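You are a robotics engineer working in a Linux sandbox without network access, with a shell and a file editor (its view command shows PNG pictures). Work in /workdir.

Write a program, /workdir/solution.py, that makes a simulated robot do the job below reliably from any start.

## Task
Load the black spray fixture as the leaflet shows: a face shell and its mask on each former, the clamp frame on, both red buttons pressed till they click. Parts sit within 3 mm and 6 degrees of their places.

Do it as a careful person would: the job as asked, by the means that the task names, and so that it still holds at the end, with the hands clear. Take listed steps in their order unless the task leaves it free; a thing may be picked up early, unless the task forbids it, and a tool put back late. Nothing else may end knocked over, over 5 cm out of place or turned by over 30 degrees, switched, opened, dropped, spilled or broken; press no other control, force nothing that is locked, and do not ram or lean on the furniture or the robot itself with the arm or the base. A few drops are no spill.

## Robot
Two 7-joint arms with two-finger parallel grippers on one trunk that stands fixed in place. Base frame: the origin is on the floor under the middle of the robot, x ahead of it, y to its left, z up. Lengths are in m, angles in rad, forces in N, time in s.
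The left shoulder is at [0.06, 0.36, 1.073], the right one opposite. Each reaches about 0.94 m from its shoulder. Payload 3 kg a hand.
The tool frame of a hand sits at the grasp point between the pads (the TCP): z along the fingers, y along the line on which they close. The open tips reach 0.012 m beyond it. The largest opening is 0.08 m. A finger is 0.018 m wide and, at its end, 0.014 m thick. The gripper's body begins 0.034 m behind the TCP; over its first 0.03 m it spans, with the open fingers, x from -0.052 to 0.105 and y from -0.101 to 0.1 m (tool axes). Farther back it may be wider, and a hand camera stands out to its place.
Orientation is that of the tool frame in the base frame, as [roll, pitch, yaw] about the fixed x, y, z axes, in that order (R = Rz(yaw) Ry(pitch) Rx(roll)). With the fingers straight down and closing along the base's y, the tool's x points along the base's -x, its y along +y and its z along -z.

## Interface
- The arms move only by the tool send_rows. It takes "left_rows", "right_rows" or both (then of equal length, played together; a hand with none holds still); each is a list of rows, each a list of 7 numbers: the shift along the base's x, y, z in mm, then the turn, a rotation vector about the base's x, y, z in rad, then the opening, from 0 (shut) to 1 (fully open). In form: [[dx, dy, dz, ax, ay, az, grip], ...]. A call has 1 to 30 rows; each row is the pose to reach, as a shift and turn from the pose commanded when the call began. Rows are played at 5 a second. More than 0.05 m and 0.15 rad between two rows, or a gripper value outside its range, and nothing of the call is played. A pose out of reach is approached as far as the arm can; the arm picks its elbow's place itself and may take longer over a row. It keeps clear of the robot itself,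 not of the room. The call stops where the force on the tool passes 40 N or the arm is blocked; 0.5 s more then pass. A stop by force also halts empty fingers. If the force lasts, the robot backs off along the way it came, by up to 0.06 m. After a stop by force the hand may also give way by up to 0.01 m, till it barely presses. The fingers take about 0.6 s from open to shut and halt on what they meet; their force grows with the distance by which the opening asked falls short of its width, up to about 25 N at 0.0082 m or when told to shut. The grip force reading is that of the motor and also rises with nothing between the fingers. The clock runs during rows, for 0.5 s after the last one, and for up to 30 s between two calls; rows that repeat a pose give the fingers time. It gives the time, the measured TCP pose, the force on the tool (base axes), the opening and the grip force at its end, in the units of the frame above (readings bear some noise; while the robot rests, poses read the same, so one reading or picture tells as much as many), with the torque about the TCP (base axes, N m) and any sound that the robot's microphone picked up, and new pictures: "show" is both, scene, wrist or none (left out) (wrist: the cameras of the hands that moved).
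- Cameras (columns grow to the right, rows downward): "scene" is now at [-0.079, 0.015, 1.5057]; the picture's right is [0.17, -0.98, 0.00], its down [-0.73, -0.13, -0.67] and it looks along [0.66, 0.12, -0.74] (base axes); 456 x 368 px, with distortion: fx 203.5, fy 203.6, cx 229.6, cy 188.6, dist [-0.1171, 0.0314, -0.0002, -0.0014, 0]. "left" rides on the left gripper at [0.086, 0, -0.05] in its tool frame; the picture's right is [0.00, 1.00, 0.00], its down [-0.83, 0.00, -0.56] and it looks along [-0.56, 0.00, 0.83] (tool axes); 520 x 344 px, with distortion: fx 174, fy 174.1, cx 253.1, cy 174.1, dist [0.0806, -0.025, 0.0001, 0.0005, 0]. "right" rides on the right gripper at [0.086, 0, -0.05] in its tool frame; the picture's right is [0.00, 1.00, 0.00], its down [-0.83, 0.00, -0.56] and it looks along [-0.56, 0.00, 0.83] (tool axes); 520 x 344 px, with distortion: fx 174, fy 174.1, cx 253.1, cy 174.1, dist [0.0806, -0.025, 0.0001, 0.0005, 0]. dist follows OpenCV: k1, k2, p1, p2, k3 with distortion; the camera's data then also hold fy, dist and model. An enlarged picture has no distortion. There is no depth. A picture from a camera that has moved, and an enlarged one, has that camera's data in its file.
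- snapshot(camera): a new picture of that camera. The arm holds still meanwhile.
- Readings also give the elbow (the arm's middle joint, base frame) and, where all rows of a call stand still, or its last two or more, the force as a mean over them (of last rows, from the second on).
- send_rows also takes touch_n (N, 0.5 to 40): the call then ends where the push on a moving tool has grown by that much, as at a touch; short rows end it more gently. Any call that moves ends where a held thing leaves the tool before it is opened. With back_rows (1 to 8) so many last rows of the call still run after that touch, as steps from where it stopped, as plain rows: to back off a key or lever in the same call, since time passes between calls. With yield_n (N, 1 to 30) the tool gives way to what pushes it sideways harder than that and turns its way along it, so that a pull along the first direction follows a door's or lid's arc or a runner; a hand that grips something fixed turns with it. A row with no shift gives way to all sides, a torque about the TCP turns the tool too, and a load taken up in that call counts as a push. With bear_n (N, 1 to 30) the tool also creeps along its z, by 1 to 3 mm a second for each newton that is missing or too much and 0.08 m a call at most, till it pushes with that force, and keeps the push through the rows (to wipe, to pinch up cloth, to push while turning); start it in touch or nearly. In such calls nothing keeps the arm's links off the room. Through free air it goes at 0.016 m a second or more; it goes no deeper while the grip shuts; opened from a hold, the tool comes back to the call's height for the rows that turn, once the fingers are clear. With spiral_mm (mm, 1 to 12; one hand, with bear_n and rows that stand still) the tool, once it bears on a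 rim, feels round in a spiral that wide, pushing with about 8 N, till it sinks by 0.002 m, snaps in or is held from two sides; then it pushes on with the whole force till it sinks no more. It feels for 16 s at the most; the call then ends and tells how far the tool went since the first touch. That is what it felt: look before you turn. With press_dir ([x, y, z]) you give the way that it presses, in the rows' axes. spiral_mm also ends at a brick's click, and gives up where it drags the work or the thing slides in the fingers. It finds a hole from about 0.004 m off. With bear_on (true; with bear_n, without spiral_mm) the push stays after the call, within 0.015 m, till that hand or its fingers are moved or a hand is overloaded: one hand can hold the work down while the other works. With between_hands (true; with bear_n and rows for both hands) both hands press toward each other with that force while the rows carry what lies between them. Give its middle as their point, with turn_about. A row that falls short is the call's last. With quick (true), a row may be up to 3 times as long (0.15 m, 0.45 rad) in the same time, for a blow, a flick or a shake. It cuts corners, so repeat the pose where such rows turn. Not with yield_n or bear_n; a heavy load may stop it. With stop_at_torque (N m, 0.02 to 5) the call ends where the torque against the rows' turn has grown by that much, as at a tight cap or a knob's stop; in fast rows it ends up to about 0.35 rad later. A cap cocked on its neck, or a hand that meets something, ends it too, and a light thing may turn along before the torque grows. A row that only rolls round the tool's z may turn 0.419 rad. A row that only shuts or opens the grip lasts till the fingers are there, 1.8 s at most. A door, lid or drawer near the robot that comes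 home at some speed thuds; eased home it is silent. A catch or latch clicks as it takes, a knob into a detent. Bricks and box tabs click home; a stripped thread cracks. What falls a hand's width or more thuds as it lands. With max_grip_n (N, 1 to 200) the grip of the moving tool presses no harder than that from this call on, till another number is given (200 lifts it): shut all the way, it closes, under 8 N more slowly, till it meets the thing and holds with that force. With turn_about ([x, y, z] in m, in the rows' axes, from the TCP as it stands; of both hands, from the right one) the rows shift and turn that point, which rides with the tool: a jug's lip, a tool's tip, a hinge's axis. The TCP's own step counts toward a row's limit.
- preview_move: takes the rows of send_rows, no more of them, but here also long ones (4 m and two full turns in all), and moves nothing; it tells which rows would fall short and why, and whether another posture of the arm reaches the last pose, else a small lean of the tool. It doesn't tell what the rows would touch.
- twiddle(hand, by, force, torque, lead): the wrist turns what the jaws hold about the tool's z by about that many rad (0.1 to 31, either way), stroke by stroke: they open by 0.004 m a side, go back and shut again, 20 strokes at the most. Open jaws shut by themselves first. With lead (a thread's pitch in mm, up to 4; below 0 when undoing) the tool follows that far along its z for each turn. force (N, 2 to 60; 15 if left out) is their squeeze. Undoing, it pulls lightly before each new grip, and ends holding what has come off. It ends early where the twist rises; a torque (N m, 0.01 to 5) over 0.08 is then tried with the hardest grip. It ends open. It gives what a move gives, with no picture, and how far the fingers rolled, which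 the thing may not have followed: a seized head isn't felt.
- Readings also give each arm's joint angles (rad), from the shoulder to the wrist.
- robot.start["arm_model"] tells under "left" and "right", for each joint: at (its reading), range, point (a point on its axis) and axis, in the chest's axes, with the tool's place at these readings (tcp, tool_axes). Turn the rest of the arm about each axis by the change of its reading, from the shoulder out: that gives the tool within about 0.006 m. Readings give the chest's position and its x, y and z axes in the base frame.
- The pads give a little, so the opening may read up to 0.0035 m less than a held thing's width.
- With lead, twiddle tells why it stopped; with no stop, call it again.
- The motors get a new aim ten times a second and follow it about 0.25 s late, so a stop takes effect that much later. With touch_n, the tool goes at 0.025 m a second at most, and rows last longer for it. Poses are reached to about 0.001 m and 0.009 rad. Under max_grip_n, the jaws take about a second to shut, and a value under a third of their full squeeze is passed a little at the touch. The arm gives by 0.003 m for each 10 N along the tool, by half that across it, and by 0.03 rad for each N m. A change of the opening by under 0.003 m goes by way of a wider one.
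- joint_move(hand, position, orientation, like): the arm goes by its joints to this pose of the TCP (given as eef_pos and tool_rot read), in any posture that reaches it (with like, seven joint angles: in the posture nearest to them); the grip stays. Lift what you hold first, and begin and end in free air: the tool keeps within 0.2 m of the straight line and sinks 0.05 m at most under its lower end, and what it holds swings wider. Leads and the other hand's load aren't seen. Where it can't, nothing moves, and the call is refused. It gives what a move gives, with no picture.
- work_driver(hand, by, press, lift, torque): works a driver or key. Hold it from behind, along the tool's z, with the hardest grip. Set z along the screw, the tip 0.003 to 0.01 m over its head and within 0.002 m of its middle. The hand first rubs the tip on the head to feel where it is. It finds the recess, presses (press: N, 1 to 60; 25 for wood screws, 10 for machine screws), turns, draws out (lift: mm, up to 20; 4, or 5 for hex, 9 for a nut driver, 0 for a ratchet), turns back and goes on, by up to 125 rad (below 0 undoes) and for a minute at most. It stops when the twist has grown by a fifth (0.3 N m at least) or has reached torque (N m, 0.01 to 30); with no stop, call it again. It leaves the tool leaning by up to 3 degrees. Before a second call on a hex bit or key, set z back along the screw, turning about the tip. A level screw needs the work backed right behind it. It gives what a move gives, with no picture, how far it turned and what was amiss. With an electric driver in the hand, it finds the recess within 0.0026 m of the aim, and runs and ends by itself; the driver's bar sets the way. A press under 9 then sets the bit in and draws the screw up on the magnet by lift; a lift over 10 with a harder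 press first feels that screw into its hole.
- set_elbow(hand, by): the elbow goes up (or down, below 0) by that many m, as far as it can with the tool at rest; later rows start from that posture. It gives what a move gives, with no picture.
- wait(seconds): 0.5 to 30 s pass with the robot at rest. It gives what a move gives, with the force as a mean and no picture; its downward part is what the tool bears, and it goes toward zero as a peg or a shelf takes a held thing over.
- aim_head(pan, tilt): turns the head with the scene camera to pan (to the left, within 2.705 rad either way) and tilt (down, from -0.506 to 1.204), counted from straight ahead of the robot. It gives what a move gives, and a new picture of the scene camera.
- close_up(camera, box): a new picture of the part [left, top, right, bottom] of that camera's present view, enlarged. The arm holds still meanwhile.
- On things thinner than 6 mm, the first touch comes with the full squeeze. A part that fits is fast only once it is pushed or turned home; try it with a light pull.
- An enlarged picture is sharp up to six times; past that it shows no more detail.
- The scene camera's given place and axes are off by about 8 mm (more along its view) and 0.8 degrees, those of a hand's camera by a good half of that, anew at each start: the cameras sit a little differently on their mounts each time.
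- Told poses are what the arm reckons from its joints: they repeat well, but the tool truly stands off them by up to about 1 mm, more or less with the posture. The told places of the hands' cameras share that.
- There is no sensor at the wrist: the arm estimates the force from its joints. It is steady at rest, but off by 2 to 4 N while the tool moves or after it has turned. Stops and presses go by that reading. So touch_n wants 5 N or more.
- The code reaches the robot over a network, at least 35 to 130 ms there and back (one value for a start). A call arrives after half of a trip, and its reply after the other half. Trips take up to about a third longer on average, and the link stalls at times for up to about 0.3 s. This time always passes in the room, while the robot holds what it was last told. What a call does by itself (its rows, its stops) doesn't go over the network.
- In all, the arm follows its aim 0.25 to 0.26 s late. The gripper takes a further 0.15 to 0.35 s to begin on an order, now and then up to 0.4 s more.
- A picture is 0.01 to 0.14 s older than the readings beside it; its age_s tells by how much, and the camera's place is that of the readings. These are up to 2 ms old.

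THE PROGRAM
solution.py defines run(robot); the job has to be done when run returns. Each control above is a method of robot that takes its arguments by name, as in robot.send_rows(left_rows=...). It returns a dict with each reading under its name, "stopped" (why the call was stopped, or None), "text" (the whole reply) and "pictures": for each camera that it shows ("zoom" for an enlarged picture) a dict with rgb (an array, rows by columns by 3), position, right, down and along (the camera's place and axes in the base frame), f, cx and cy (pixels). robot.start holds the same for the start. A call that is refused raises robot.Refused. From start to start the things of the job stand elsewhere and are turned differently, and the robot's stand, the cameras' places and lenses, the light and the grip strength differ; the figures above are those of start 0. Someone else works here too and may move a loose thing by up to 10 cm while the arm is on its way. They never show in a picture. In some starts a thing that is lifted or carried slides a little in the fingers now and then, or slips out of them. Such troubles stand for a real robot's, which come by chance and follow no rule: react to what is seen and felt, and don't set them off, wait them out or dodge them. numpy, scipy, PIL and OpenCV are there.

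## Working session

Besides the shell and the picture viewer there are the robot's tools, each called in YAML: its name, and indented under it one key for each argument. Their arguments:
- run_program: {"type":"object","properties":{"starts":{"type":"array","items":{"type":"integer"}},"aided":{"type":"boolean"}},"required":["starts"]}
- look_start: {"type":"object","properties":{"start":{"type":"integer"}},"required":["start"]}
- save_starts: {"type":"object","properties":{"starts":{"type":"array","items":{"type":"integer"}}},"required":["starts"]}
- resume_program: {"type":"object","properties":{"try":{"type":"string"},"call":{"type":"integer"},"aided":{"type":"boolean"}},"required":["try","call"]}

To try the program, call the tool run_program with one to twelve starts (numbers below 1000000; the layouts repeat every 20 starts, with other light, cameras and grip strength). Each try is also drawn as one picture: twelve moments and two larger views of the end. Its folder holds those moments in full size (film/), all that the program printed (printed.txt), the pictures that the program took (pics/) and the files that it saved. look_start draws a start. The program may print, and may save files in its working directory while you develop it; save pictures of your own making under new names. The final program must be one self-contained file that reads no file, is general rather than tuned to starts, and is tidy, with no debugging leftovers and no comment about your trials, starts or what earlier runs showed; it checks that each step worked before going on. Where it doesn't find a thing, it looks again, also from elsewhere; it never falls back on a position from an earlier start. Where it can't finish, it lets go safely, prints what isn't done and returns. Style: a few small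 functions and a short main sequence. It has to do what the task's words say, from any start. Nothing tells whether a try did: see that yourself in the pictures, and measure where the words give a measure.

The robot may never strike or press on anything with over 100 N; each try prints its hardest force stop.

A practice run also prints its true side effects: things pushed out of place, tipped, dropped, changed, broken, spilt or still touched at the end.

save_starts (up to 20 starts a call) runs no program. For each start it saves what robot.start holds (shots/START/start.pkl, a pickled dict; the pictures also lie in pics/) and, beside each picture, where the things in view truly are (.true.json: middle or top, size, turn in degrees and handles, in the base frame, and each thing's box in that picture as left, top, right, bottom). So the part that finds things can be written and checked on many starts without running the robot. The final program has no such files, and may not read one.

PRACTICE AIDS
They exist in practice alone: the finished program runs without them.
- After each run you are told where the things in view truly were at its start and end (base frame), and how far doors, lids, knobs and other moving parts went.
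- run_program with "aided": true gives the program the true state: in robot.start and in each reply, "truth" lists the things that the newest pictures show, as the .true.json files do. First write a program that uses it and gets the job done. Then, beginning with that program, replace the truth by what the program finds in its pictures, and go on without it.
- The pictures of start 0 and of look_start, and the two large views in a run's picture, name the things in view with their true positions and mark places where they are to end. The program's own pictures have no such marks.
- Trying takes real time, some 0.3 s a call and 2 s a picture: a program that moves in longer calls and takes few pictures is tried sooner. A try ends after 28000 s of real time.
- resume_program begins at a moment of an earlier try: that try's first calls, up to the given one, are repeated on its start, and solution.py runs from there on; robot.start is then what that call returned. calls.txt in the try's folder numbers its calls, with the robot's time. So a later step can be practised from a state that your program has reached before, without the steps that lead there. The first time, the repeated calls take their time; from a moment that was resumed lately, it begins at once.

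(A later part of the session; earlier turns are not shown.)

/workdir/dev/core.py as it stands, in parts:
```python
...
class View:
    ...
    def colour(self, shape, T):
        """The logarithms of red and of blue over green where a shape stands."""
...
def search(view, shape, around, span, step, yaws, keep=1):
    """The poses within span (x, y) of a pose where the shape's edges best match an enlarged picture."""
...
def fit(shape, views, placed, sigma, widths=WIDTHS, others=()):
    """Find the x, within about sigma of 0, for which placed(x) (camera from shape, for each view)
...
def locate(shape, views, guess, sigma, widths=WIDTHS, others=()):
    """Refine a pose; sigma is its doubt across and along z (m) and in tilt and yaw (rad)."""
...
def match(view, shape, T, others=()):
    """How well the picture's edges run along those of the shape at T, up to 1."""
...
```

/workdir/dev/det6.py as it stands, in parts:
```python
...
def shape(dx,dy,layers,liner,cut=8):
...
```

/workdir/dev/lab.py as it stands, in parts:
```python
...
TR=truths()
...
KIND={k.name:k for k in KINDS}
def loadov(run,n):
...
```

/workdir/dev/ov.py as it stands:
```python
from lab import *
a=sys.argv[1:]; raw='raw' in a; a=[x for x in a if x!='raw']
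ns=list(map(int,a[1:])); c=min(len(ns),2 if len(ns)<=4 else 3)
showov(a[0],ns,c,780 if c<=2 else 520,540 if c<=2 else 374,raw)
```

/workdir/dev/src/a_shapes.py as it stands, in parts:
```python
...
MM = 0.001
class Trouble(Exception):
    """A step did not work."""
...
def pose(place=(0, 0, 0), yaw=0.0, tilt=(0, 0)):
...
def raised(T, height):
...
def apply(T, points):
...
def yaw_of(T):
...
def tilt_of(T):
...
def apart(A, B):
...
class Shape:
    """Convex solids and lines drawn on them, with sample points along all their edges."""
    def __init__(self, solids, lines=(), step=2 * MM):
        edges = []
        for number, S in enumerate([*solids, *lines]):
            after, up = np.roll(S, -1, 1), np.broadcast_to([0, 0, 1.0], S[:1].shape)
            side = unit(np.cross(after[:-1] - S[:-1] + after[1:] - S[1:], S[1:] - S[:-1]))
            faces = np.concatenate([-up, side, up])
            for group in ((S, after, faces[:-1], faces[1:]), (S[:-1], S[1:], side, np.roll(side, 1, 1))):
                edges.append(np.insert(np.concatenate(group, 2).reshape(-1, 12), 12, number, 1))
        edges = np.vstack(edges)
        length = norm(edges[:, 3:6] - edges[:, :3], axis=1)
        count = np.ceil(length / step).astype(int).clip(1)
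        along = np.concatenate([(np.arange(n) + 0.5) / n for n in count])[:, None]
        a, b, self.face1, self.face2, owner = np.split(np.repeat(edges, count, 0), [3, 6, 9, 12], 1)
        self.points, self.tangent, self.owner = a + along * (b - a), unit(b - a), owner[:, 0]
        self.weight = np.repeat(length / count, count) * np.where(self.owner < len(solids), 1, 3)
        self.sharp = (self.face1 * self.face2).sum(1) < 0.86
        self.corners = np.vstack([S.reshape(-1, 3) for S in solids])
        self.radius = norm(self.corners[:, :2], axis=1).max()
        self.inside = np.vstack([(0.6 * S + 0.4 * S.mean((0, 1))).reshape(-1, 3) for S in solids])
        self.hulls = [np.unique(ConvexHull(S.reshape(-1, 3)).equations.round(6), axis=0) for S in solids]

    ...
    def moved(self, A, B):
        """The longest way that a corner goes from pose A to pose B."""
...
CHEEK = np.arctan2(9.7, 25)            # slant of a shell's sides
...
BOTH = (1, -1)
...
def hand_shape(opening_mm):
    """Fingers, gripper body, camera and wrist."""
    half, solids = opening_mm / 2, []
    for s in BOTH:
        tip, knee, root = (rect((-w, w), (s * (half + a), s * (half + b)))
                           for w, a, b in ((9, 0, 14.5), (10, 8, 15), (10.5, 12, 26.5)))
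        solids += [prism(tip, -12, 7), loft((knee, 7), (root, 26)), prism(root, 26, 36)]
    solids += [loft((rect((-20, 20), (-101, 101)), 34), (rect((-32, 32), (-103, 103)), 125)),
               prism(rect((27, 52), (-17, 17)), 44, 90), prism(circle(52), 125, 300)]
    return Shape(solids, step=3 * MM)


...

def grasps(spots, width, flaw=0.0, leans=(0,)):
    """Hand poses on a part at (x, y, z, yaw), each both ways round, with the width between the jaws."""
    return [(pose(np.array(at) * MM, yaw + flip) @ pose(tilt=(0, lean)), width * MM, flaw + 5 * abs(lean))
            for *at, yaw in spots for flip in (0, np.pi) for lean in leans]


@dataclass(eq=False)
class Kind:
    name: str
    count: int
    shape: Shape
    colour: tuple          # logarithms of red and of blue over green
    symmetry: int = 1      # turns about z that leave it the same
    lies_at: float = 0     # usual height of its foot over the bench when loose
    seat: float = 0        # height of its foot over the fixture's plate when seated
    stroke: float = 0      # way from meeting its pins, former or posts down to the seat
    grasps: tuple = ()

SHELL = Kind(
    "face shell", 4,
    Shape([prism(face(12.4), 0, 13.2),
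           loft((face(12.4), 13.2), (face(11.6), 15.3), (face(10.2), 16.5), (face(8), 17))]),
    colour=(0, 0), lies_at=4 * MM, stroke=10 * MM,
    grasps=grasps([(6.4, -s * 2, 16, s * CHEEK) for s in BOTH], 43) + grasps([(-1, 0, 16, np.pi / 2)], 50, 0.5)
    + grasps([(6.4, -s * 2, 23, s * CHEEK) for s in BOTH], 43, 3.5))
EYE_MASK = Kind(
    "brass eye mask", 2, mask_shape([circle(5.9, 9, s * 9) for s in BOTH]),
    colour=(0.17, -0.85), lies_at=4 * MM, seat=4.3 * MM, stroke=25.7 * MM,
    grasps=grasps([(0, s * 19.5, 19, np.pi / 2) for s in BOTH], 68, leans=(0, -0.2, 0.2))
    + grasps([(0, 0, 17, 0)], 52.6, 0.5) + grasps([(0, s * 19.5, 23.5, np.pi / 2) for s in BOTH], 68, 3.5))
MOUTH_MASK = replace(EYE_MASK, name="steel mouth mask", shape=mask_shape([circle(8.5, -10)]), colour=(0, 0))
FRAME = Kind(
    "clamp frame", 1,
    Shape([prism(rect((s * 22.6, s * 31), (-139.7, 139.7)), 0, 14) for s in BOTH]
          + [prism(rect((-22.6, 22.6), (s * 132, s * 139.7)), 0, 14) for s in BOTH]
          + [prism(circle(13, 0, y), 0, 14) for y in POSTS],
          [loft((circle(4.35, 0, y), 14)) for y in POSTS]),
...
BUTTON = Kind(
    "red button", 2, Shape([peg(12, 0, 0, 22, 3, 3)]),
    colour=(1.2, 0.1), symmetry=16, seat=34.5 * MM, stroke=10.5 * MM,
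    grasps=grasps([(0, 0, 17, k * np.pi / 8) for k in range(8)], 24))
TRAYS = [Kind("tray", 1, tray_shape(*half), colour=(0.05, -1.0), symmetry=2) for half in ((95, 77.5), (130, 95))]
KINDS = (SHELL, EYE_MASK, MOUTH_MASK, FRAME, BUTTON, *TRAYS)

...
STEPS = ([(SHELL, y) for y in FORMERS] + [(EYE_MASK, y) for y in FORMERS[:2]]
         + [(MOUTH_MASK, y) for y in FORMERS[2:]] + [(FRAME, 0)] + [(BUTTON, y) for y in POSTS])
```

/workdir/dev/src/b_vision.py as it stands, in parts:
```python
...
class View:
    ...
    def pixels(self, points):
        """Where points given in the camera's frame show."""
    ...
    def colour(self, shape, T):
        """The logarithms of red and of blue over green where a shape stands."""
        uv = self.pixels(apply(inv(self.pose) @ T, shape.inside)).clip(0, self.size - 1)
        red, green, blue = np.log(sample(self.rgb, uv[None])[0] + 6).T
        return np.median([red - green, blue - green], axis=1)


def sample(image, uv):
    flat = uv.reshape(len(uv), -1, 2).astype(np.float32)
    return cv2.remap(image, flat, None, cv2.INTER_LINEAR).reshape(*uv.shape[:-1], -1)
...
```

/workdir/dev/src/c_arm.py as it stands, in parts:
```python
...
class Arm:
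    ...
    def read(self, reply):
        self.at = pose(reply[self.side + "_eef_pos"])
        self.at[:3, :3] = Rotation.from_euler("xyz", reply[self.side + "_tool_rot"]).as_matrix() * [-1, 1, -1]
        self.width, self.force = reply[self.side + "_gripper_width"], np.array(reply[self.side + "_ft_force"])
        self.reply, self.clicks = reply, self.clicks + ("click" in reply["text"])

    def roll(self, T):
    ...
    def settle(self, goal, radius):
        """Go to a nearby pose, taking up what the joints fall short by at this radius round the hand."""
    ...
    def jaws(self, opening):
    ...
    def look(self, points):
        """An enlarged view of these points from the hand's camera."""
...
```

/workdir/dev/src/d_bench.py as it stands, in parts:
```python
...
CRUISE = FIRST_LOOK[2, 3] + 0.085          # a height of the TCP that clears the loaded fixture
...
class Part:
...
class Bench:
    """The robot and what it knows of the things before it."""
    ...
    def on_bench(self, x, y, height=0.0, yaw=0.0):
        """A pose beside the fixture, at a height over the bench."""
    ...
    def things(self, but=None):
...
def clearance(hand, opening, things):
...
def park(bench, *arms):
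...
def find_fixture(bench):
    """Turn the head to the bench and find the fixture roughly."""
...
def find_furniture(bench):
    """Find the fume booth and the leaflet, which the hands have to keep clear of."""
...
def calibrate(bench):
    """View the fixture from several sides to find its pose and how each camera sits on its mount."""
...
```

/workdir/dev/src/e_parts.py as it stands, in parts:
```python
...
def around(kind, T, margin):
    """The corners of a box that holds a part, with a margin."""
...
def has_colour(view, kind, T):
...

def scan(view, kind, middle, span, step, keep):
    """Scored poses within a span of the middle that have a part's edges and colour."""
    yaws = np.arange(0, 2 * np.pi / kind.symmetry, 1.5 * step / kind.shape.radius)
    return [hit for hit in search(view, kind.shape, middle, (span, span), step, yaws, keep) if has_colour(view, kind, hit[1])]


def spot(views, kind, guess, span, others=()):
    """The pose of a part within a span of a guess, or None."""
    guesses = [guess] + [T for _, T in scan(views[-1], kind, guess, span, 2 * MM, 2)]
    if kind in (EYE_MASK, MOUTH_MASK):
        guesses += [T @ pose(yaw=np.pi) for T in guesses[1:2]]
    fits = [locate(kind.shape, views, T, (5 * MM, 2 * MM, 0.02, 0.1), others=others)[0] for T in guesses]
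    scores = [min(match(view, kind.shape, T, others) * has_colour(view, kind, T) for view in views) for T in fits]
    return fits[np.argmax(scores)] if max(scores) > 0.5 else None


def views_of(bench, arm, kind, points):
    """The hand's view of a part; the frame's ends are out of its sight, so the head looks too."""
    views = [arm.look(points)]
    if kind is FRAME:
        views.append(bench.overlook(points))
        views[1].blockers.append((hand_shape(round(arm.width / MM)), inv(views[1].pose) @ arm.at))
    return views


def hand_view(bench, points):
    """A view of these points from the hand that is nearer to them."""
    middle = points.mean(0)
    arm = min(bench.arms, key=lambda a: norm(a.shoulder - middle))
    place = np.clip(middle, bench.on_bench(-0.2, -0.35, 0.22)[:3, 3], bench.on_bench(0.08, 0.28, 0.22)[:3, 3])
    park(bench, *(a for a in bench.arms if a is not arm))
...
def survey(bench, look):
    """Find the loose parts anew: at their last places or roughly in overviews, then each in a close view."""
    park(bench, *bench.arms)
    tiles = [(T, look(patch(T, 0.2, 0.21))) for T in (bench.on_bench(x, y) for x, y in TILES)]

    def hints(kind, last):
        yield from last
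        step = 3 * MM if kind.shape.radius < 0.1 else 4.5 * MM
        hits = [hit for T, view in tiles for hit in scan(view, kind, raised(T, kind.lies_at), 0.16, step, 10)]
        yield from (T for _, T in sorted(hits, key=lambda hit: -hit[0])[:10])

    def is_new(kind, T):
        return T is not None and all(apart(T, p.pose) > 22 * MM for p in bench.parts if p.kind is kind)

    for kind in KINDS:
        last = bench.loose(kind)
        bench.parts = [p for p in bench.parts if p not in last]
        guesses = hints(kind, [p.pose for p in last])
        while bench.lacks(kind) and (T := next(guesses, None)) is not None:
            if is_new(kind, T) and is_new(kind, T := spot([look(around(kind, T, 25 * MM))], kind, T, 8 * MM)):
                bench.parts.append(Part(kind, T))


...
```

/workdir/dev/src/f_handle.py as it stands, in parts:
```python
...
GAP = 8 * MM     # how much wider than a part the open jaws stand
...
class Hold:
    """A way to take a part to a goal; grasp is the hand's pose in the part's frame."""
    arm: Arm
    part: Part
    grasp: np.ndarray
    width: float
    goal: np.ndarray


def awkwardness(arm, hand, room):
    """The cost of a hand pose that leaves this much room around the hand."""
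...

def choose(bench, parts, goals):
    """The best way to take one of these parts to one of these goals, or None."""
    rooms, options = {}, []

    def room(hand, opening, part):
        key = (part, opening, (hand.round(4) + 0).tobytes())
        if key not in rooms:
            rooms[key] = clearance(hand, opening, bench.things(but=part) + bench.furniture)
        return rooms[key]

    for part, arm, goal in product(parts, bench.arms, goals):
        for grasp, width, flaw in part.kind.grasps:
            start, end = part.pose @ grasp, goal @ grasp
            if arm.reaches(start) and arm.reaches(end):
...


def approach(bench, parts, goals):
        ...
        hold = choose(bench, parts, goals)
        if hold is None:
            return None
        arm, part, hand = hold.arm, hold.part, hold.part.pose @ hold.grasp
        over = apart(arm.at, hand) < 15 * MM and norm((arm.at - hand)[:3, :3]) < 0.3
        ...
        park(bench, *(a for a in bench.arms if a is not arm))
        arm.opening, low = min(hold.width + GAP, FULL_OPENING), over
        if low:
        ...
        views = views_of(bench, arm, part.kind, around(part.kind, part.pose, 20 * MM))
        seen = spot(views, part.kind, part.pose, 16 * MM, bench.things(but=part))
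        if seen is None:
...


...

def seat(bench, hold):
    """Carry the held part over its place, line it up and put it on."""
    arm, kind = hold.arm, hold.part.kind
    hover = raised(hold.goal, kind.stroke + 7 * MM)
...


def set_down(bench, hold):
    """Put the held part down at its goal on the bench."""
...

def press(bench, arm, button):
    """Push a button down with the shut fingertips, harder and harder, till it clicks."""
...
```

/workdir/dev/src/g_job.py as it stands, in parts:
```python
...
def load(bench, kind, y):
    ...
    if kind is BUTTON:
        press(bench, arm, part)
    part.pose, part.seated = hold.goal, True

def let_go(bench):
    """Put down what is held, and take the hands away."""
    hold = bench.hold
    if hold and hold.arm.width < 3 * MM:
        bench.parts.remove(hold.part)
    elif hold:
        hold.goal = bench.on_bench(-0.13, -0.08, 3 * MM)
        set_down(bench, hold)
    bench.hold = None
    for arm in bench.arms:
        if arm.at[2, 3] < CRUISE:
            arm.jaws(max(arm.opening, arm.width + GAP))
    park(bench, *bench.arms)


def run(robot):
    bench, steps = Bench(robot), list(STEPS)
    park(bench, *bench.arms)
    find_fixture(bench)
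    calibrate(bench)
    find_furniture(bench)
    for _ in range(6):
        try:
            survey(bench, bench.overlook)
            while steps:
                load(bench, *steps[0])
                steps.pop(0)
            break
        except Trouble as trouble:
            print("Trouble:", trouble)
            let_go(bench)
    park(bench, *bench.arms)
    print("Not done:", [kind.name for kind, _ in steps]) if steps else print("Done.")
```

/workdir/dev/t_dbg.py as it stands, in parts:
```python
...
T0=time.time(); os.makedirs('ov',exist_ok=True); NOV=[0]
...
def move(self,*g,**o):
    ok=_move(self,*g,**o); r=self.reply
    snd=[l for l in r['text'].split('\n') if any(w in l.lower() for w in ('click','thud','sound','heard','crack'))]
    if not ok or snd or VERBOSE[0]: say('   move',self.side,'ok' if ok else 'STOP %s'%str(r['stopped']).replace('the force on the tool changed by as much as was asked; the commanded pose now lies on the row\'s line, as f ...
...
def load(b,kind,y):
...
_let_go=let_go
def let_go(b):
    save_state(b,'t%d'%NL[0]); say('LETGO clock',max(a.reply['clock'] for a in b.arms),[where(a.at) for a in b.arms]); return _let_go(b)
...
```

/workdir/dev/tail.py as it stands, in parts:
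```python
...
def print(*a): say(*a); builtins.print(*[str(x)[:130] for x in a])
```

View /workdir/dev/a.png

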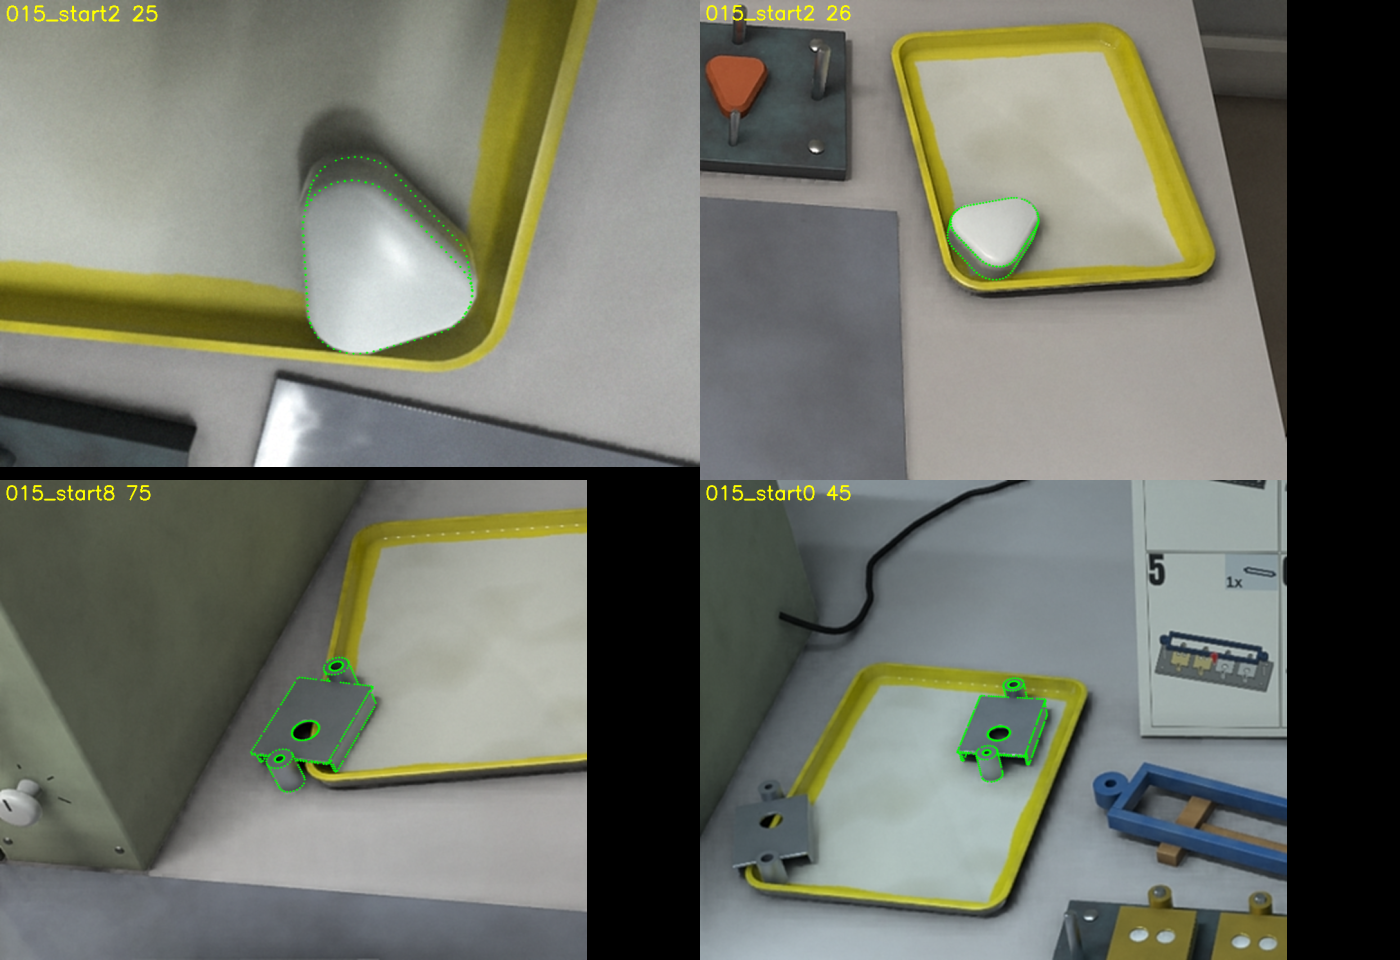

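```bash
cd /workdir/dev; grep -A16 "START 2$\|START 2 " truths.txt | cut -c1-140; ls ../runs/015_start2; grep -c . ../runs/015_start2/calls.txt; grep "spot face shell" ../runs/015_start2/log.txt | cut -c1-130 | head -12
```

```text
START 2 [0.5931, 0.1038, 1.0711] [0.4484, -0.3145, 1.0556] [-0.0001, 0.0002, 1.0731] [0.11, 0.852]
    blue clamp frame [0.679, 0.132, 0.769] [0.33, 0.062, 0.014] -82.0 0 [0.762, 0.776] {}
    brass eye mask [0.508, 0.35, 0.762] [0.053, 0.097, 0.022] -159.0 3 [0.749, 0.775] {}
    brass eye mask [0.688, 0.475, 0.765] [0.053, 0.097, 0.022] -87.0 0 [0.754, 0.776] {}
    masking leaflet [0.883, 0.066, 0.883] [0.42, 0.193, 0.265] -90.0 0 [0.75, 1.015] {}
    red clamp button [0.737, -0.068, 0.761] [0.024, 0.024, 0.022] -44.0 0 [0.75, 0.772] {}
    red clamp button [0.759, -0.195, 0.761] [0.024, 0.024, 0.022] 167.0 0 [0.75, 0.772] {}
    steel mouth mask [0.57, 0.465, 0.765] [0.053, 0.097, 0.022] -88.0 0 [0.754, 0.776] {}
    steel mouth mask [0.695, 0.391, 0.765] [0.053, 0.097, 0.022] -83.0 0 [0.754, 0.776] {}
    steel paint mask with 9 windows [0.35, 0.2, 0.76] [0.12, 0.09, 0.014] -104.0 0 [0.753, 0.767] {}
    tray of face shells [0.512, -0.188, 0.757] [0.155, 0.19, 0.014] -80.0 0 [0.75, 0.764] {}
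    white face shell [0.45, -0.156, 0.762] [0.044, 0.05, 0.017] 39.0 0 [0.754, 0.771] {}
    white face shell [0.477, -0.228, 0.762] [0.044, 0.05, 0.017] -95.0 0 [0.754, 0.771] {}
    white face shell [0.546, -0.147, 0.762] [0.044, 0.05, 0.017] -88.0 0 [0.754, 0.771] {}
    white face shell [0.558, -0.215, 0.762] [0.044, 0.05, 0.017] -60.0 0 [0.754, 0.771] {}
    wooden rest [0.679, 0.132, 0.756] [0.196, 0.08, 0.012] -82.0 0 [0.75, 0.762] {}
START 3 [0.6408, 0.1065, 1.0749] [0.5085, -0.3972, 1.1103] [-0.0002, 0.0001, 1.073] [0.122, 0.834]
calls.txt
film
film.png
log.txt
ov
pics
printed.txt
solution.py
state_1.pkl
state_2.pkl
state_3.pkl
state_4.pkl
state_5.pkl
state_6.pkl
state_7.pkl
state_8.pkl
state_9.pkl
state_t4.pkl
state_t5.pkl
state_t6.pkl
state_t7.pkl
state_t8.pkl
state_t9.pkl
202
  63 [1] spot face shell (0.4494 -0.1560 0.7537 y128 t0.6) d[-0.4 0.6 -0.5|0.3 -0.5 -3.2] m0.91
  63 [2] spot face shell (0.4774 -0.2280 0.7539 y-5 t0.7) d[0.9 -0.6 -0.3|0.5 0.6 -1.9] m0.88
  64 [3] spot face shell (0.5583 -0.2142 0.7539 y29 t0.4) d[-1.0 -1.4 -0.4|0.2 0.4 0.4] m0.90
  65 [4] spot face shell (0.5468 -0.1478 0.7547 y1 t0.3) d[1.2 -1.4 0.4|0.3 0.0 1.4] m0.84
 114 [13] spot face shell (0.4771 -0.2278 0.7558 y-5 t0.1) d[-0.4 0.2 1.9|-0.6 -0.6 -0.6] m0.91
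 117 [14] spot face shell (0.4769 -0.2274 0.7551 y-6 t0.2) d[-0.2 0.4 -0.6|-0.0 -0.1 -0.2] m0.83
 148 [16] spot face shell (0.5397 0.2024 0.7630 y-1 t0.4) d[-0.2 0.8 0.7|-0.2 -0.4 -0.6] m0.97
 157 [17] spot face shell (0.5576 -0.2151 0.7552 y29 t0.4) d[-0.9 -1.2 1.4|0.1 -0.4 0.7] m0.70
 159 [18] spot face shell (0.5578 -0.2146 0.7547 y30 t0.3) d[0.4 0.3 -0.6|-0.4 -0.2 0.7] m0.75
 184 [20] spot face shell (0.5396 0.1337 0.7634 y-0 t0.3) d[-0.3 0.1 1.2|0.2 -0.2 0.0] m0.95
 187 [21] spot face shell (0.5462 -0.1479 0.7554 y1 t0.6) d[-0.2 0.4 0.8|0.3 -0.2 0.1] m0.81
 189 [22] spot face shell (0.5462 -0.1477 0.7553 y2 t0.3) d[0.0 0.2 -0.2|-0.3 0.2 0.1] m0.83
```

```bash
cd /workdir/dev; sed -n 88,140p ../runs/015_start6/log.txt | grep -v "spot tray" | cut -c1-170 | head -24; python3 ov.py 015_start6 59 60 65 
```

```text
 372   before lower [0.5 0.2 29.0|0.1 -0.3 0.0]
 378   lower True [0.0 -0.3 0.1|0.1 -0.1 -0.1] F [-1.8  0.8  1.8]
 382 [53] spot brass eye mask (0.5901 0.1335 0.7658 y0 t0.2) d[0.4 -0.9 -0.4|0.2 0.1 0.1] m0.88
 382 LOAD 8 steel mouth mask -34 clock 297.3
 389 [54] spot steel mouth mask (0.6034 0.4661 0.7537 y-8 t0.5) d[-1.0 -0.6 0.3|0.2 -0.1 0.0] m0.81
 393 [55] spot steel mouth mask (0.6035 0.4664 0.7540 y-8 t0.2) d[0.0 0.3 0.2|0.3 0.0 0.1] m0.83
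 393 grip steel mouth mask left grasp [0.0 19.5 19.0|0.0 0.0 90.0] at (0.6035 0.4664 0.7540 y-8 t0.2)
 399   width 67.0 clock 313.1
 409 [56]   meas shift [0.7 0.3 0.1|-0.0 0.6 0.0] part-goal [-0.1 -0.4 33.0|-0.7 -0.0 0.1] m 0.80/0.60
 411   before lower [0.2 -0.1 27.4|0.2 -0.0 0.1]
 416   lower True [-0.0 -0.1 0.1|-0.4 -0.1 0.1] F [ 0.  -0.2  3.1]
 420 [57] spot steel mouth mask (0.5896 0.0660 0.7659 y-0 t0.2) d[-0.2 -0.4 -0.3|0.1 0.1 -0.2] m0.78
 420 LOAD 9 steel mouth mask -102 clock 331.0
 424 [58] spot steel mouth mask (0.7148 0.3726 0.7532 y-3 t0.4) d[0.9 0.0 -0.2|0.3 -0.4 0.1] m0.88
 427 [59] spot steel mouth mask (0.7144 0.3725 0.7532 y-3 t0.3) d[-0.4 -0.1 -0.0|0.0 0.1 0.0] m0.88
 428 grip steel mouth mask left grasp [0.0 0.0 17.0|0.0 0.0 0.0] at (0.7144 0.3725 0.7532 y-3 t0.3)
 432   width 52.0 clock 343.0
 445 [60]   meas shift [0.0 0.2 0.5|0.0 -0.1 -0.0] part-goal [-0.1 -0.2 33.8|-0.1 -0.0 0.4] m 0.77/0.70
 446   before lower [-0.1 -0.4 27.9|0.0 -0.0 -0.2]
 452    move left STOP stopped in row 9 (left hand): touch miss [0.3 0.0 8.6|-0.9 -0.4 0.0] F [-0.2  1.8  0.1] w51.8 
 452   lower False [0.4 -0.2 7.1|-0.9 -0.4 0.0] F [-0.2  1.8  0.1]
 456 [61]   meas shift [-0.3 0.4 0.2|-0.0 0.0 -0.1] part-goal [-1.0 1.5 33.1|1.1 0.4 0.3] m 0.79/0.66
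 457   before lower [0.0 -0.4 27.8|-0.2 -0.1 -0.1]
 463    move left STOP stopped in row 8 (left hand): touch miss [-0.1 0.5 9.2|-0.4 0.1 -0.1] F [-1.   2.   0.3] w51.8 
```

View /workdir/dev/a.png

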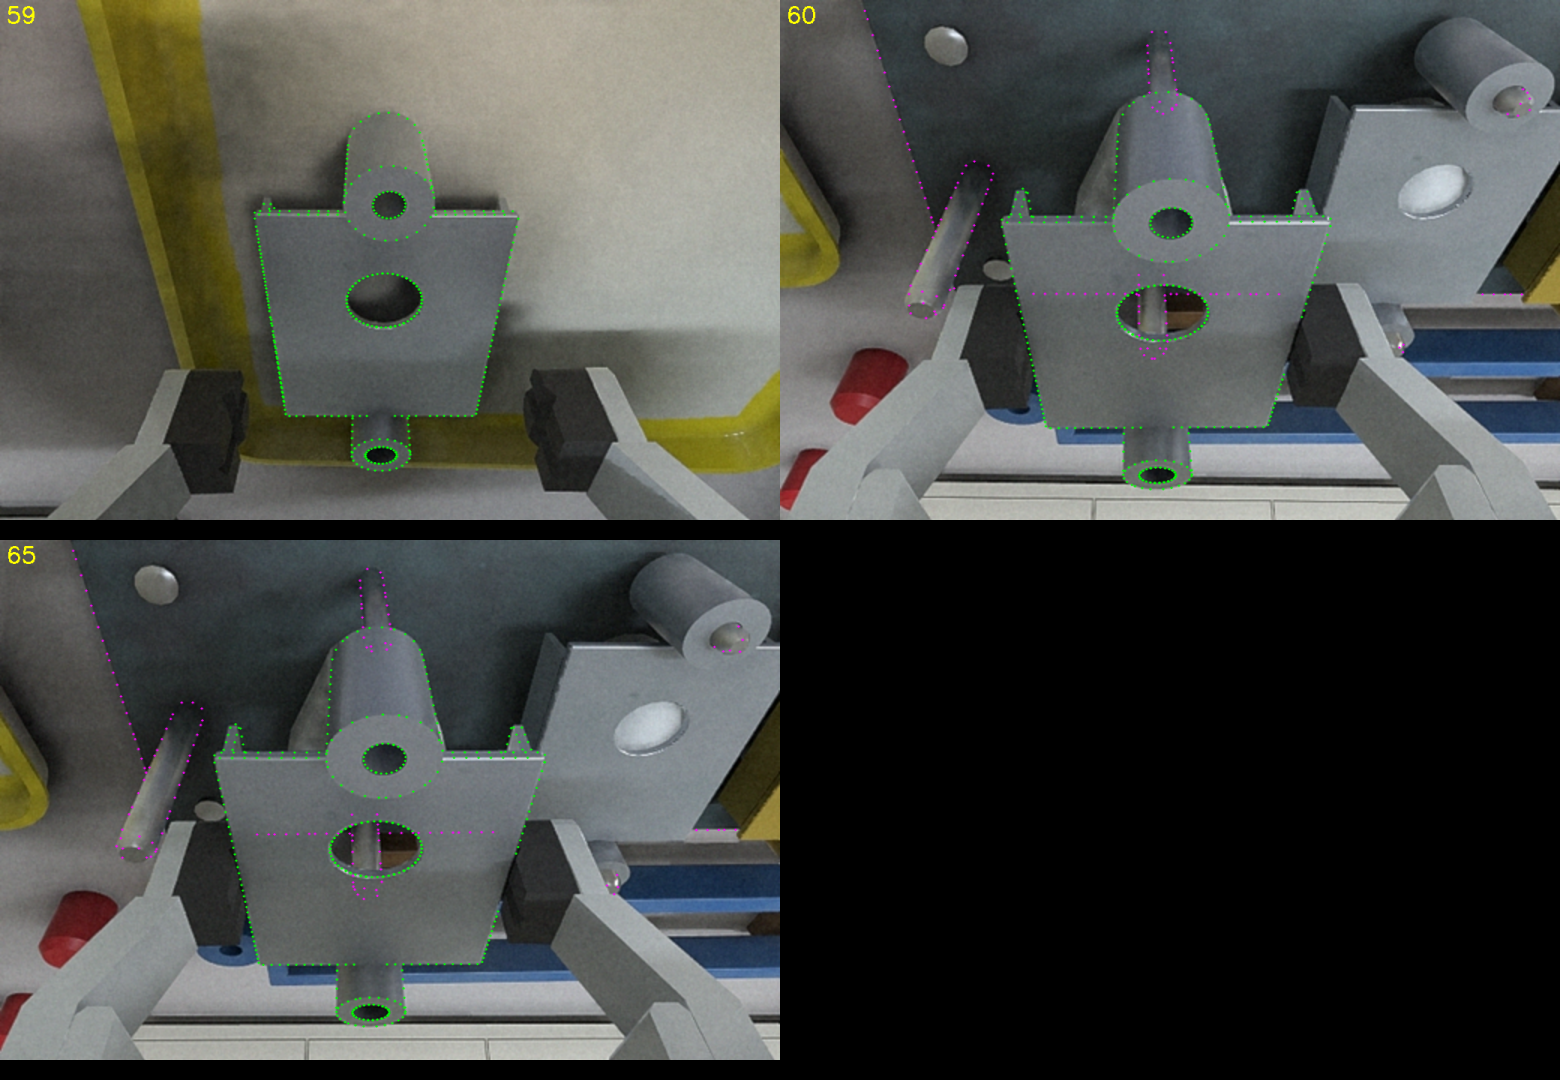

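```bash
cd /workdir/dev; python3 - <<'E'
import re
def sub(f,a,b,n=1):
    s=open('src/'+f).read(); assert s.count(a)>=1,(f,a); open('src/'+f,'w').write(s.replace(a,b,n))
# shapes
sub('a_shapes.py','''    return Shape(solids, step=3 * MM)
''','''    return Shape(solids, step=1.5 * MM)
''')
sub('a_shapes.py','''        self.inside = np.vstack([(0.6 * S + 0.4 * S.mean((0, 1))).reshape(-1, 3) for S in solids])
''','''        middles = np.array([S.mean((0, 1)) for S in (*solids, *lines)])[self.owner.astype(int)]
        self.inside = (0.6 * self.points + 0.4 * middles)[self.owner < len(solids)]
''')
sub('a_shapes.py','KINDS = (SHELL, EYE_MASK, MOUTH_MASK, FRAME, BUTTON, *TRAYS)','KINDS = (*TRAYS, SHELL, EYE_MASK, MOUTH_MASK, FRAME, BUTTON)')
# colour
sub('b_vision.py','''        uv = self.pixels(apply(inv(self.pose) @ T, shape.inside)).clip(0, self.size - 1)
        red, green, blue = np.log(sample(self.rgb, uv[None])[0] + 6).T
        return np.median([red - green, blue - green], axis=1)
''','''        uv = self.pixels(apply(inv(self.pose) @ T, shape.inside))
        uv = uv[((uv > 0) & (uv < self.size - 1)).all(1)]
        if not len(uv):
            return np.inf
        red, green, blue = np.log(sample(self.rgb, uv[None])[0] + 6).T
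        return np.median([red - green, blue - green], axis=1)
''')
sub('c_arm.py','''        self.reply, self.clicks = reply, self.clicks + ("click" in reply["text"])
''','''        self.reply = reply
        self.clicks += any(sound in reply["text"] for sound in ("click", "snap"))
''')
E
grep -h "heard" ../runs/015_start*/calls.txt | head -3 | cut -c1-200; grep -h -o "heard: [a-z ,]*" ../runs/015_start*/log.txt | sort | uniq -c; head -c 600 ../runs/015_start4/calls.txt
```

```text
      9 heard: pop
     11 heard: snap
1 2.0 s send_rows
2 3.7 s send_rows
3 4.7 s set_elbow
4 6.5 s send_rows
5 8.2 s send_rows
6 9.1 s set_elbow
7 10.2 s aim_head
8 10.3 s close_up
9 14.9 s send_rows
10 15.0 s close_up
11 18.1 s send_rows
12 18.1 s close_up
13 21.1 s send_rows
14 21.2 s close_up
15 23.1 s send_rows
16 23.2 s close_up
17 26.2 s send_rows
18 26.2 s close_up
19 29.2 s send_rows
20 31.1 s send_rows
21 31.9 s set_elbow
22 36.9 s send_rows
23 37.0 s close_up
24 39.9 s send_rows
25 40.0 s close_up
26 43.0 s send_rows
27 43.0 s close_up
28 45.0 s send_rows
29 45.0 s close_up
30 48.0 s send_rows
31 48.1 s close_up
32 51.3
```

```bash
cd /workdir/dev; python3 - <<'E'
def sub(f,a,b,n=1):
    s=open('src/'+f).read(); assert s.count(a)>=1,(f,a); open('src/'+f,'w').write(s.replace(a,b,n))
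sub('a_shapes.py','''def grasps(spots, width, flaw=0.0, leans=(0,)):
    """Hand poses on a part at (x, y, z, yaw), each both ways round, with the width between the jaws."""
    return [(pose(np.array(at) * MM, yaw + flip) @ pose(tilt=(0, lean)), width * MM, flaw + 5 * abs(lean))
''','''@dataclass(eq=False)
class Grasp:
    pose: np.ndarray       # of the hand, in the part's frame
    width: float
    flaw: float


def grasps(spots, width, flaw=0.0, leans=(0,)):
    """Grasps at (x, y, z, yaw), each both ways round."""
    return [Grasp(pose(np.array(at) * MM, yaw + flip) @ pose(tilt=(0, lean)), width * MM, flaw + 5 * abs(lean))
''')
sub('a_shapes.py','''    + grasps([(6.4, -s * 2, 23, s * CHEEK) for s in BOTH], 43, 3.5))
''','''    + grasps([(6.4, -s * 2, 23, s * CHEEK) for s in BOTH], 43, 2) + grasps([(11.5, 0, 16, 0)], 44, 3)
    + grasps([(-1, s * 4.8, 16, np.pi / 2 + s * CHEEK) for s in BOTH], 51.5, 3))
''')
sub('a_shapes.py','''grasps([(0, s * 19.5, 23.5, np.pi / 2) for s in BOTH], 68, 3.5))
''','''grasps([(s * 41, 0, 28, k * np.pi / 4) for s in BOTH for k in (1, 2, 3)], 16, 4))
''')
s=open('src/e_parts.py').read()
a=s.index('def scan('); b=s.index('def views_of(')
s=s[:a]+'''def scan(view, kind, middle, span, step, keep):
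    """Scored poses within a span of the middle that have a part's edges and colour."""
    turn = 2 * np.pi / kind.symmetry
    yaws = np.linspace(0, turn, max(1, int(turn * kind.shape.radius / step / 1.5)), endpoint=False)
    return [hit for hit in search(view, kind.shape, middle, (span, span), step, yaws, keep) if has_colour(view, kind, hit[1])]


def resting(bench, kind, T):
    """A seen pose, put flat on the bench or on a tray's floor if it nearly is."""
    in_tray = any((abs(apply(inv(p.pose), T[:3, 3])) < p.kind.shape.corners.max(0))[:2].all()
                  for p in bench.parts if p.kind in TRAYS)
    flat = pose((*T[:2, 3], bench.on_bench(0, 0, 4 * MM * in_tray)[2, 3]), yaw_of(T))
    return flat if kind.shape.moved(T, flat) < 6 * MM else T


def spot(views, kind, guess, span, others=()):
    """The pose of a part within a span of a guess, or None. It keeps the guess's height and tilt if they fit."""
    def score(T):
        return min(match(view, kind.shape, T, others) * has_colour(view, kind, T) for view in views)

    guesses = [guess] + [T for _, T in scan(views[-1], kind, guess, span, 2 * MM, 2)]
    if kind in (EYE_MASK, MOUTH_MASK):
        guesses += [T @ pose(yaw=np.pi) for T in guesses[1:2]]
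    level = max((locate(kind.shape, views, T, (5 * MM, 0.3 * MM, 0.007, 0.1), others=others)[0] for T in guesses), key=score)
    free, _ = locate(kind.shape, views, level, (5 * MM, 4 * MM, 0.1, 0.1), others=others)
    best = free if score(free) > score(level) + 0.06 else level
    return best if score(best) > 0.5 else None


'''+s[b:]
s=s.replace('''            if is_new(kind, T) and is_new(kind, T := spot([look(around(kind, T, 25 * MM))], kind, T, 8 * MM)):
                bench.parts.append(Part(kind, T))
''','''            if is_new(kind, T):
                T = spot([look(around(kind, T, 25 * MM))], kind, resting(bench, kind, T), 10 * MM)
                bench.parts += [Part(kind, T)] if is_new(kind, T) else []
''')
open('src/e_parts.py','w').write(s)

s=open('src/f_handle.py').read()
s=s.replace('''    """A way to take a part to a goal; grasp is the hand's pose in the part's frame."""
    arm: Arm
    part: Part
    grasp: np.ndarray
    width: float
    goal: np.ndarray
''','''    """A way to take a part from its origin to a goal; hand is the hand's pose in the part's frame."""
    arm: Arm
    part: Part
    grasp: Grasp
    hand: np.ndarray
    origin: np.ndarray
    goal: np.ndarray
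''')
s=s.replace('hold.grasp','hold.hand').replace('hold.width','hold.grasp.width')
a=s.index('def choose('); b=s.index('        if hold is None:')
s=s[:a]+'''def choose(bench, parts, goals, last=None):
    """The best way to take one of these parts to one of these goals, or None; the last choice is favoured."""
    costs, options = {}, []

    def cost(arm, hand, opening, part):
        key = (arm, part, opening, (hand.round(4) + 0).tobytes())
        if key not in costs:
            costs[key] = awkwardness(arm, hand, clearance(hand, opening, bench.things(but=part) + bench.furniture))
        return costs[key]

    for part, arm, goal in product(parts, bench.arms, goals):
        for grasp in part.kind.grasps:
            ends = [T @ grasp.pose for T in (part.pose, goal)]
            if all(map(arm.reaches, ends)):
                same = last is not None and (arm, part, grasp) == (last.arm, last.part, last.grasp)
                total = (grasp.flaw + sum(cost(arm, T, grasp.width + GAP, part) for T in ends)
                         + 0.3 * (apart(ends[0], arm.at) > 0.3) - 1.5 * same)
                options.append((total, Hold(arm, part, grasp, grasp.pose, part.pose, goal)))
    total, hold = min(options, key=lambda option: option[0], default=(np.inf, None))
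    return hold if total < np.inf else None


def approach(bench, parts, goals):
    """Bring a hand just over one of the parts, looking at it on the way; None if no grasp will do."""
    hold, low = None, False
    for _ in range(8):
        hold = choose(bench, parts, goals, hold)
'''+s[b:]
s=s.replace("spot(views, part.kind, part.pose, 16 * MM,","spot(views, part.kind, resting(bench, part.kind, part.pose), 16 * MM,")
a=s.index('def press(')
s=s[:a]+'''def press(arm, button, clicks):
    """Push a button down with the shut fingertips till the arm has heard more than this many clicks."""
    top = pose(apply(button.pose, (0, 0, 34 * MM)), yaw_of(arm.at))
    arm.jaws(0)
    for force in (18, 32):
        arm.settle(raised(top, 4 * MM), 0)
        arm.move(raised(top, -6 * MM - force * 0.4 * MM), step=1.5 * MM, touch_n=force)
        arm.move(raised(top, 20 * MM), step=0.01)
        if arm.clicks > clicks:
            return
    raise Trouble("a button did not click")
'''
open('src/f_handle.py','w').write(s)

s=open('src/g_job.py').read()
s=s.replace('''    seat(bench, hold)
    arm, part = hold.arm, hold.part
''','''    arm, part, clicks = hold.arm, hold.part, hold.arm.clicks
    seat(bench, hold)
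''').replace("press(bench, arm, part)","press(arm, part, clicks)")
a=s.index('def let_go(')
s=s[:a]+'''def let_go(bench):
    """Put back what is held, and take the hands away."""
    hold, bench.hold = bench.hold, None
    if hold:
        hold.grasp.flaw += 0.7
        if hold.arm.width > 3 * MM:
            hold.goal = hold.origin
            set_down(bench, hold)
        else:
            hold.part.pose = hold.arm.at @ inv(hold.hand)
    for arm in bench.arms:
        if arm.at[2, 3] < CRUISE:
            arm.jaws(max(arm.opening, arm.width + GAP))
    park(bench, *bench.arms)


def insist(bench, kind, y):
    """Load a part; after a mishap look for the parts anew and try again."""
    for _ in range(4):
        try:
            return load(bench, kind, y)
        except Trouble as trouble:
            print("Trouble:", trouble)
            let_go(bench)
            survey(bench, bench.overlook)
    raise Trouble(f"the {kind.name} could not be loaded")


def run(robot):
    bench, steps = Bench(robot), list(STEPS)
    try:
        park(bench, *bench.arms)
        find_fixture(bench)
        calibrate(bench)
        find_furniture(bench)
        survey(bench, bench.overlook)
        while steps:
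            insist(bench, *steps[0])
            steps.pop(0)
    except Trouble as trouble:
        print("Giving up:", trouble)
    park(bench, *bench.arms)
    print("Not done:", [kind.name for kind, _ in steps]) if steps else print("Done.")
'''
open('src/g_job.py','w').write(s)
s=open('t_dbg.py').read()
s=s.replace('hold.grasp','hold.hand').replace("('click','thud'","('thud'")
open('t_dbg.py','w').write(s)
E
cat t_dbg.py quiet.py > tail.py; ./build.sh tail.py; cat > tmp.py <<'E'
from lab import *
class B(Bench):
    def __init__(s,run,name):
        d=pickle.load(open(glob.glob('/workdir/runs/%s/state_%s.pkl'%(run,name))[0],'rb')); s.fixture=d['F']
        OLD=(SHELL, EYE_MASK, MOUTH_MASK, FRAME, BUTTON, *TRAYS)
        s.parts=[Part(OLD[k],T,q) for k,T,q in d['parts']]
for run in sys.argv[1:]:
  b=B(run,1); n=int(run.split('start')[1])
  for f in sorted(glob.glob('/workdir/runs/%s/ov/*spot.pkl'%run))[:int(60)]:
    k=int(f.split('/')[-1][:3]); v,items,others,names=loadov(run,k)
    if names[0] not in KIND or names[0]=='tray': continue
    kind=KIND[names[0]]; T0=items[0][1]
    tr=min((T for kk,T in TR[n] if kk is kind),key=lambda T:apart(T,T0))
    if apart(tr,T0)>0.01: continue
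    t=time.time(); T=spot([v],kind,resting(b,kind,T0),0.012,others)
    e=lambda T:np.round((T-tr)[:3,3]*1000,1)
    print(k,kind.name[:5],'hand' if v.blockers else 'head',e(T0),None if T is None else (e(T),round(np.degrees(norm(tilt_of(T))),1),round(match(v,kind.shape,T,others),2)),'%.1fs'%(time.time()-t))
E
python3 tmp.py 015_start2 | head -22; python3 tmp.py 015_start6 | grep -v head | head -20
```

```text
1 face  head [-0.6  0.   0.2] (array([-0.8,  0. ,  0.7]), np.float64(0.1), np.float64(0.9)) 0.2s
2 face  head [ 0.4 -0.   0.4] (array([ 0.3, -0.1,  0.7]), np.float64(0.1), np.float64(0.87)) 0.2s
3 face  head [0.3 0.8 0.4] (array([0.1, 1.1, 0.7]), np.float64(0.1), np.float64(0.9)) 0.2s
4 face  head [ 0.8 -0.8  1.2] (array([ 1.2, -1. ,  0.7]), np.float64(0.0), np.float64(0.84)) 0.2s
5 brass head [-1.7 -1.4  2.7] (array([ 0.9,  0.3, -0.8]), np.float64(0.1), np.float64(0.79)) 0.4s
6 brass head [-0.5  0.6 -0.2] (array([ 3.2,  2.9, -3.8]), np.float64(0.0), np.float64(0.78)) 0.4s
7 steel head [-0.5  0.7  0.1] (array([ 3.4,  2.7, -3.8]), np.float64(0.1), np.float64(0.77)) 0.4s
8 steel head [0.3 0.5 0. ] (array([ 3.6,  2.9, -3.8]), np.float64(0.1), np.float64(0.73)) 0.4s
9 clamp head [-0.   0.7 -0.3] (array([-0. ,  0.7, -0.3]), np.float64(0.3), np.float64(0.85)) 0.6s
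10 red b head [-1.1  1.   0.3] (array([-1. ,  1. ,  0.2]), np.float64(0.0), np.float64(0.83)) 0.2s
11 red b head [-0.4  0.   0. ] (array([-0.6,  0. ,  0.2]), np.float64(0.0), np.float64(0.85)) 0.2s
13 face  hand [0.1 0.2 2.3] (array([ 0.6, -0.1,  0.9]), np.float64(0.2), np.float64(0.92)) 0.4s
14 face  hand [-0.1  0.6  1.6] (array([0.4, 0.3, 1. ]), np.float64(0.2), np.float64(0.81)) 0.3s
17 face  hand [-0.4 -0.1  1.7] (array([-0.1,  0.2,  0.9]), np.float64(0.1), np.float64(0.69)) 0.4s
18 face  hand [-0.2  0.4  1.2] (array([-0.1,  0.6,  0.8]), np.float64(0.2), np.float64(0.74)) 0.4s
21 face  hand [ 0.2 -0.9  1.9] (array([ 0.5, -0.7,  0.8]), np.float64(0.0), np.float64(0.81)) 0.3s
22 face  hand [ 0.2 -0.7  1.8] (array([ 1. , -0.2,  0.8]), np.float64(0.2), np.float64(0.81)) 0.3s
25 face  hand [-3.1  3.7 -2.5] (array([-2.1, -0.6,  2.8]), np.float64(6.3), np.float64(0.84)) 0.3s
26 face  head [ 1.7 -0.7 -2.9] (array([-0.7,  0.1,  0.7]), np.float64(0.1), np.float64(0.9)) 0.2s
27 brass head [-1.4 -1.3  2.4] (array([ 0.9,  0.2, -0.8]), np.float64(0.1), np.float64(0.79)) 0.4s
28 brass head [-0.4  0.6 -0.3] (array([ 3.2,  2.9, -3.8]), np.float64(0.0), np.float64(0.78)) 0.3s
29 steel head [-0.1  0.5 -0.1] (array([ 3.7,  2.6, -3.8]), np.float64(0.1), np.float64(0.77)) 0.3s
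14 face  hand [-0.4  0.8  1.3] (array([-0.1,  0.8,  1.1]), np.float64(0.7), np.float64(0.9)) 0.3s
15 face  hand [0.1 1.1 0.2] (array([ 0.9,  1.2, -0.5]), np.float64(1.2), np.float64(0.85)) 0.3s
18 face  hand [ 0.7 -0.1  1.1] (array([ 2.5,  0.8, -3.6]), np.float64(0.1), np.float64(0.79)) 0.3s
19 face  hand [ 0.7 -0.1  1.1] None 0.3s
37 face  hand [0.9 0.8 1.1] (array([1.2, 0.8, 0.7]), np.float64(1.6), np.float64(0.88)) 0.3s
38 face  hand [0.9 0.8 0.6] (array([ 2.3,  0. , -3.6]), np.float64(0.1), np.float64(0.84)) 0.3s
39 face  hand [0.9 0.9 0.6] (array([1.1, 0.8, 0.4]), np.float64(0.5), np.float64(0.92)) 0.3s
42 face  hand [-0.8  2.   1.1] (array([-0.5,  2.3,  0.7]), np.float64(1.3), np.float64(0.82)) 0.3s
43 face  hand [-0.5  1.9  0.1] (array([-0.3,  2. , -0. ]), np.float64(1.0), np.float64(0.8)) 0.3s
46 brass hand [-0.9 -0.6 -0.2] (array([-0.9, -0.5, -0.1]), np.float64(0.1), np.float64(0.91)) 0.6s
47 brass hand [-0.8 -0.8 -0.3] (array([-0.8, -0.7, -0.2]), np.float64(0.1), np.float64(0.88)) 0.6s
50 brass hand [ 0.7  0.  -0.6] (array([ 0.7,  0.1, -0.2]), np.float64(0.1), np.float64(0.89)) 0.6s
51 brass hand [ 0.3  0.2 -0.3] (array([ 0.3,  0.2, -0.2]), np.float64(0.1), np.float64(0.91)) 0.7s
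54 steel hand [-0.6  0.1 -0.3] (array([-0.6,  0.2, -0.2]), np.float64(0.1), np.float64(0.81)) 0.6s
55 steel hand [-0.5  0.4 -0. ] (array([-0.5,  0.5, -0.1]), np.float64(0.0), np.float64(0.83)) 0.6s
58 steel hand [ 0.8 -0.4 -0.8] (array([ 0.4, -0.3, -0.2]), np.float64(0.0), np.float64(0.87)) 0.6s
59 steel hand [ 0.4 -0.5 -0.8] (array([-0.2, -0.4, -0.3]), np.float64(0.1), np.float64(0.88)) 0.7s
```

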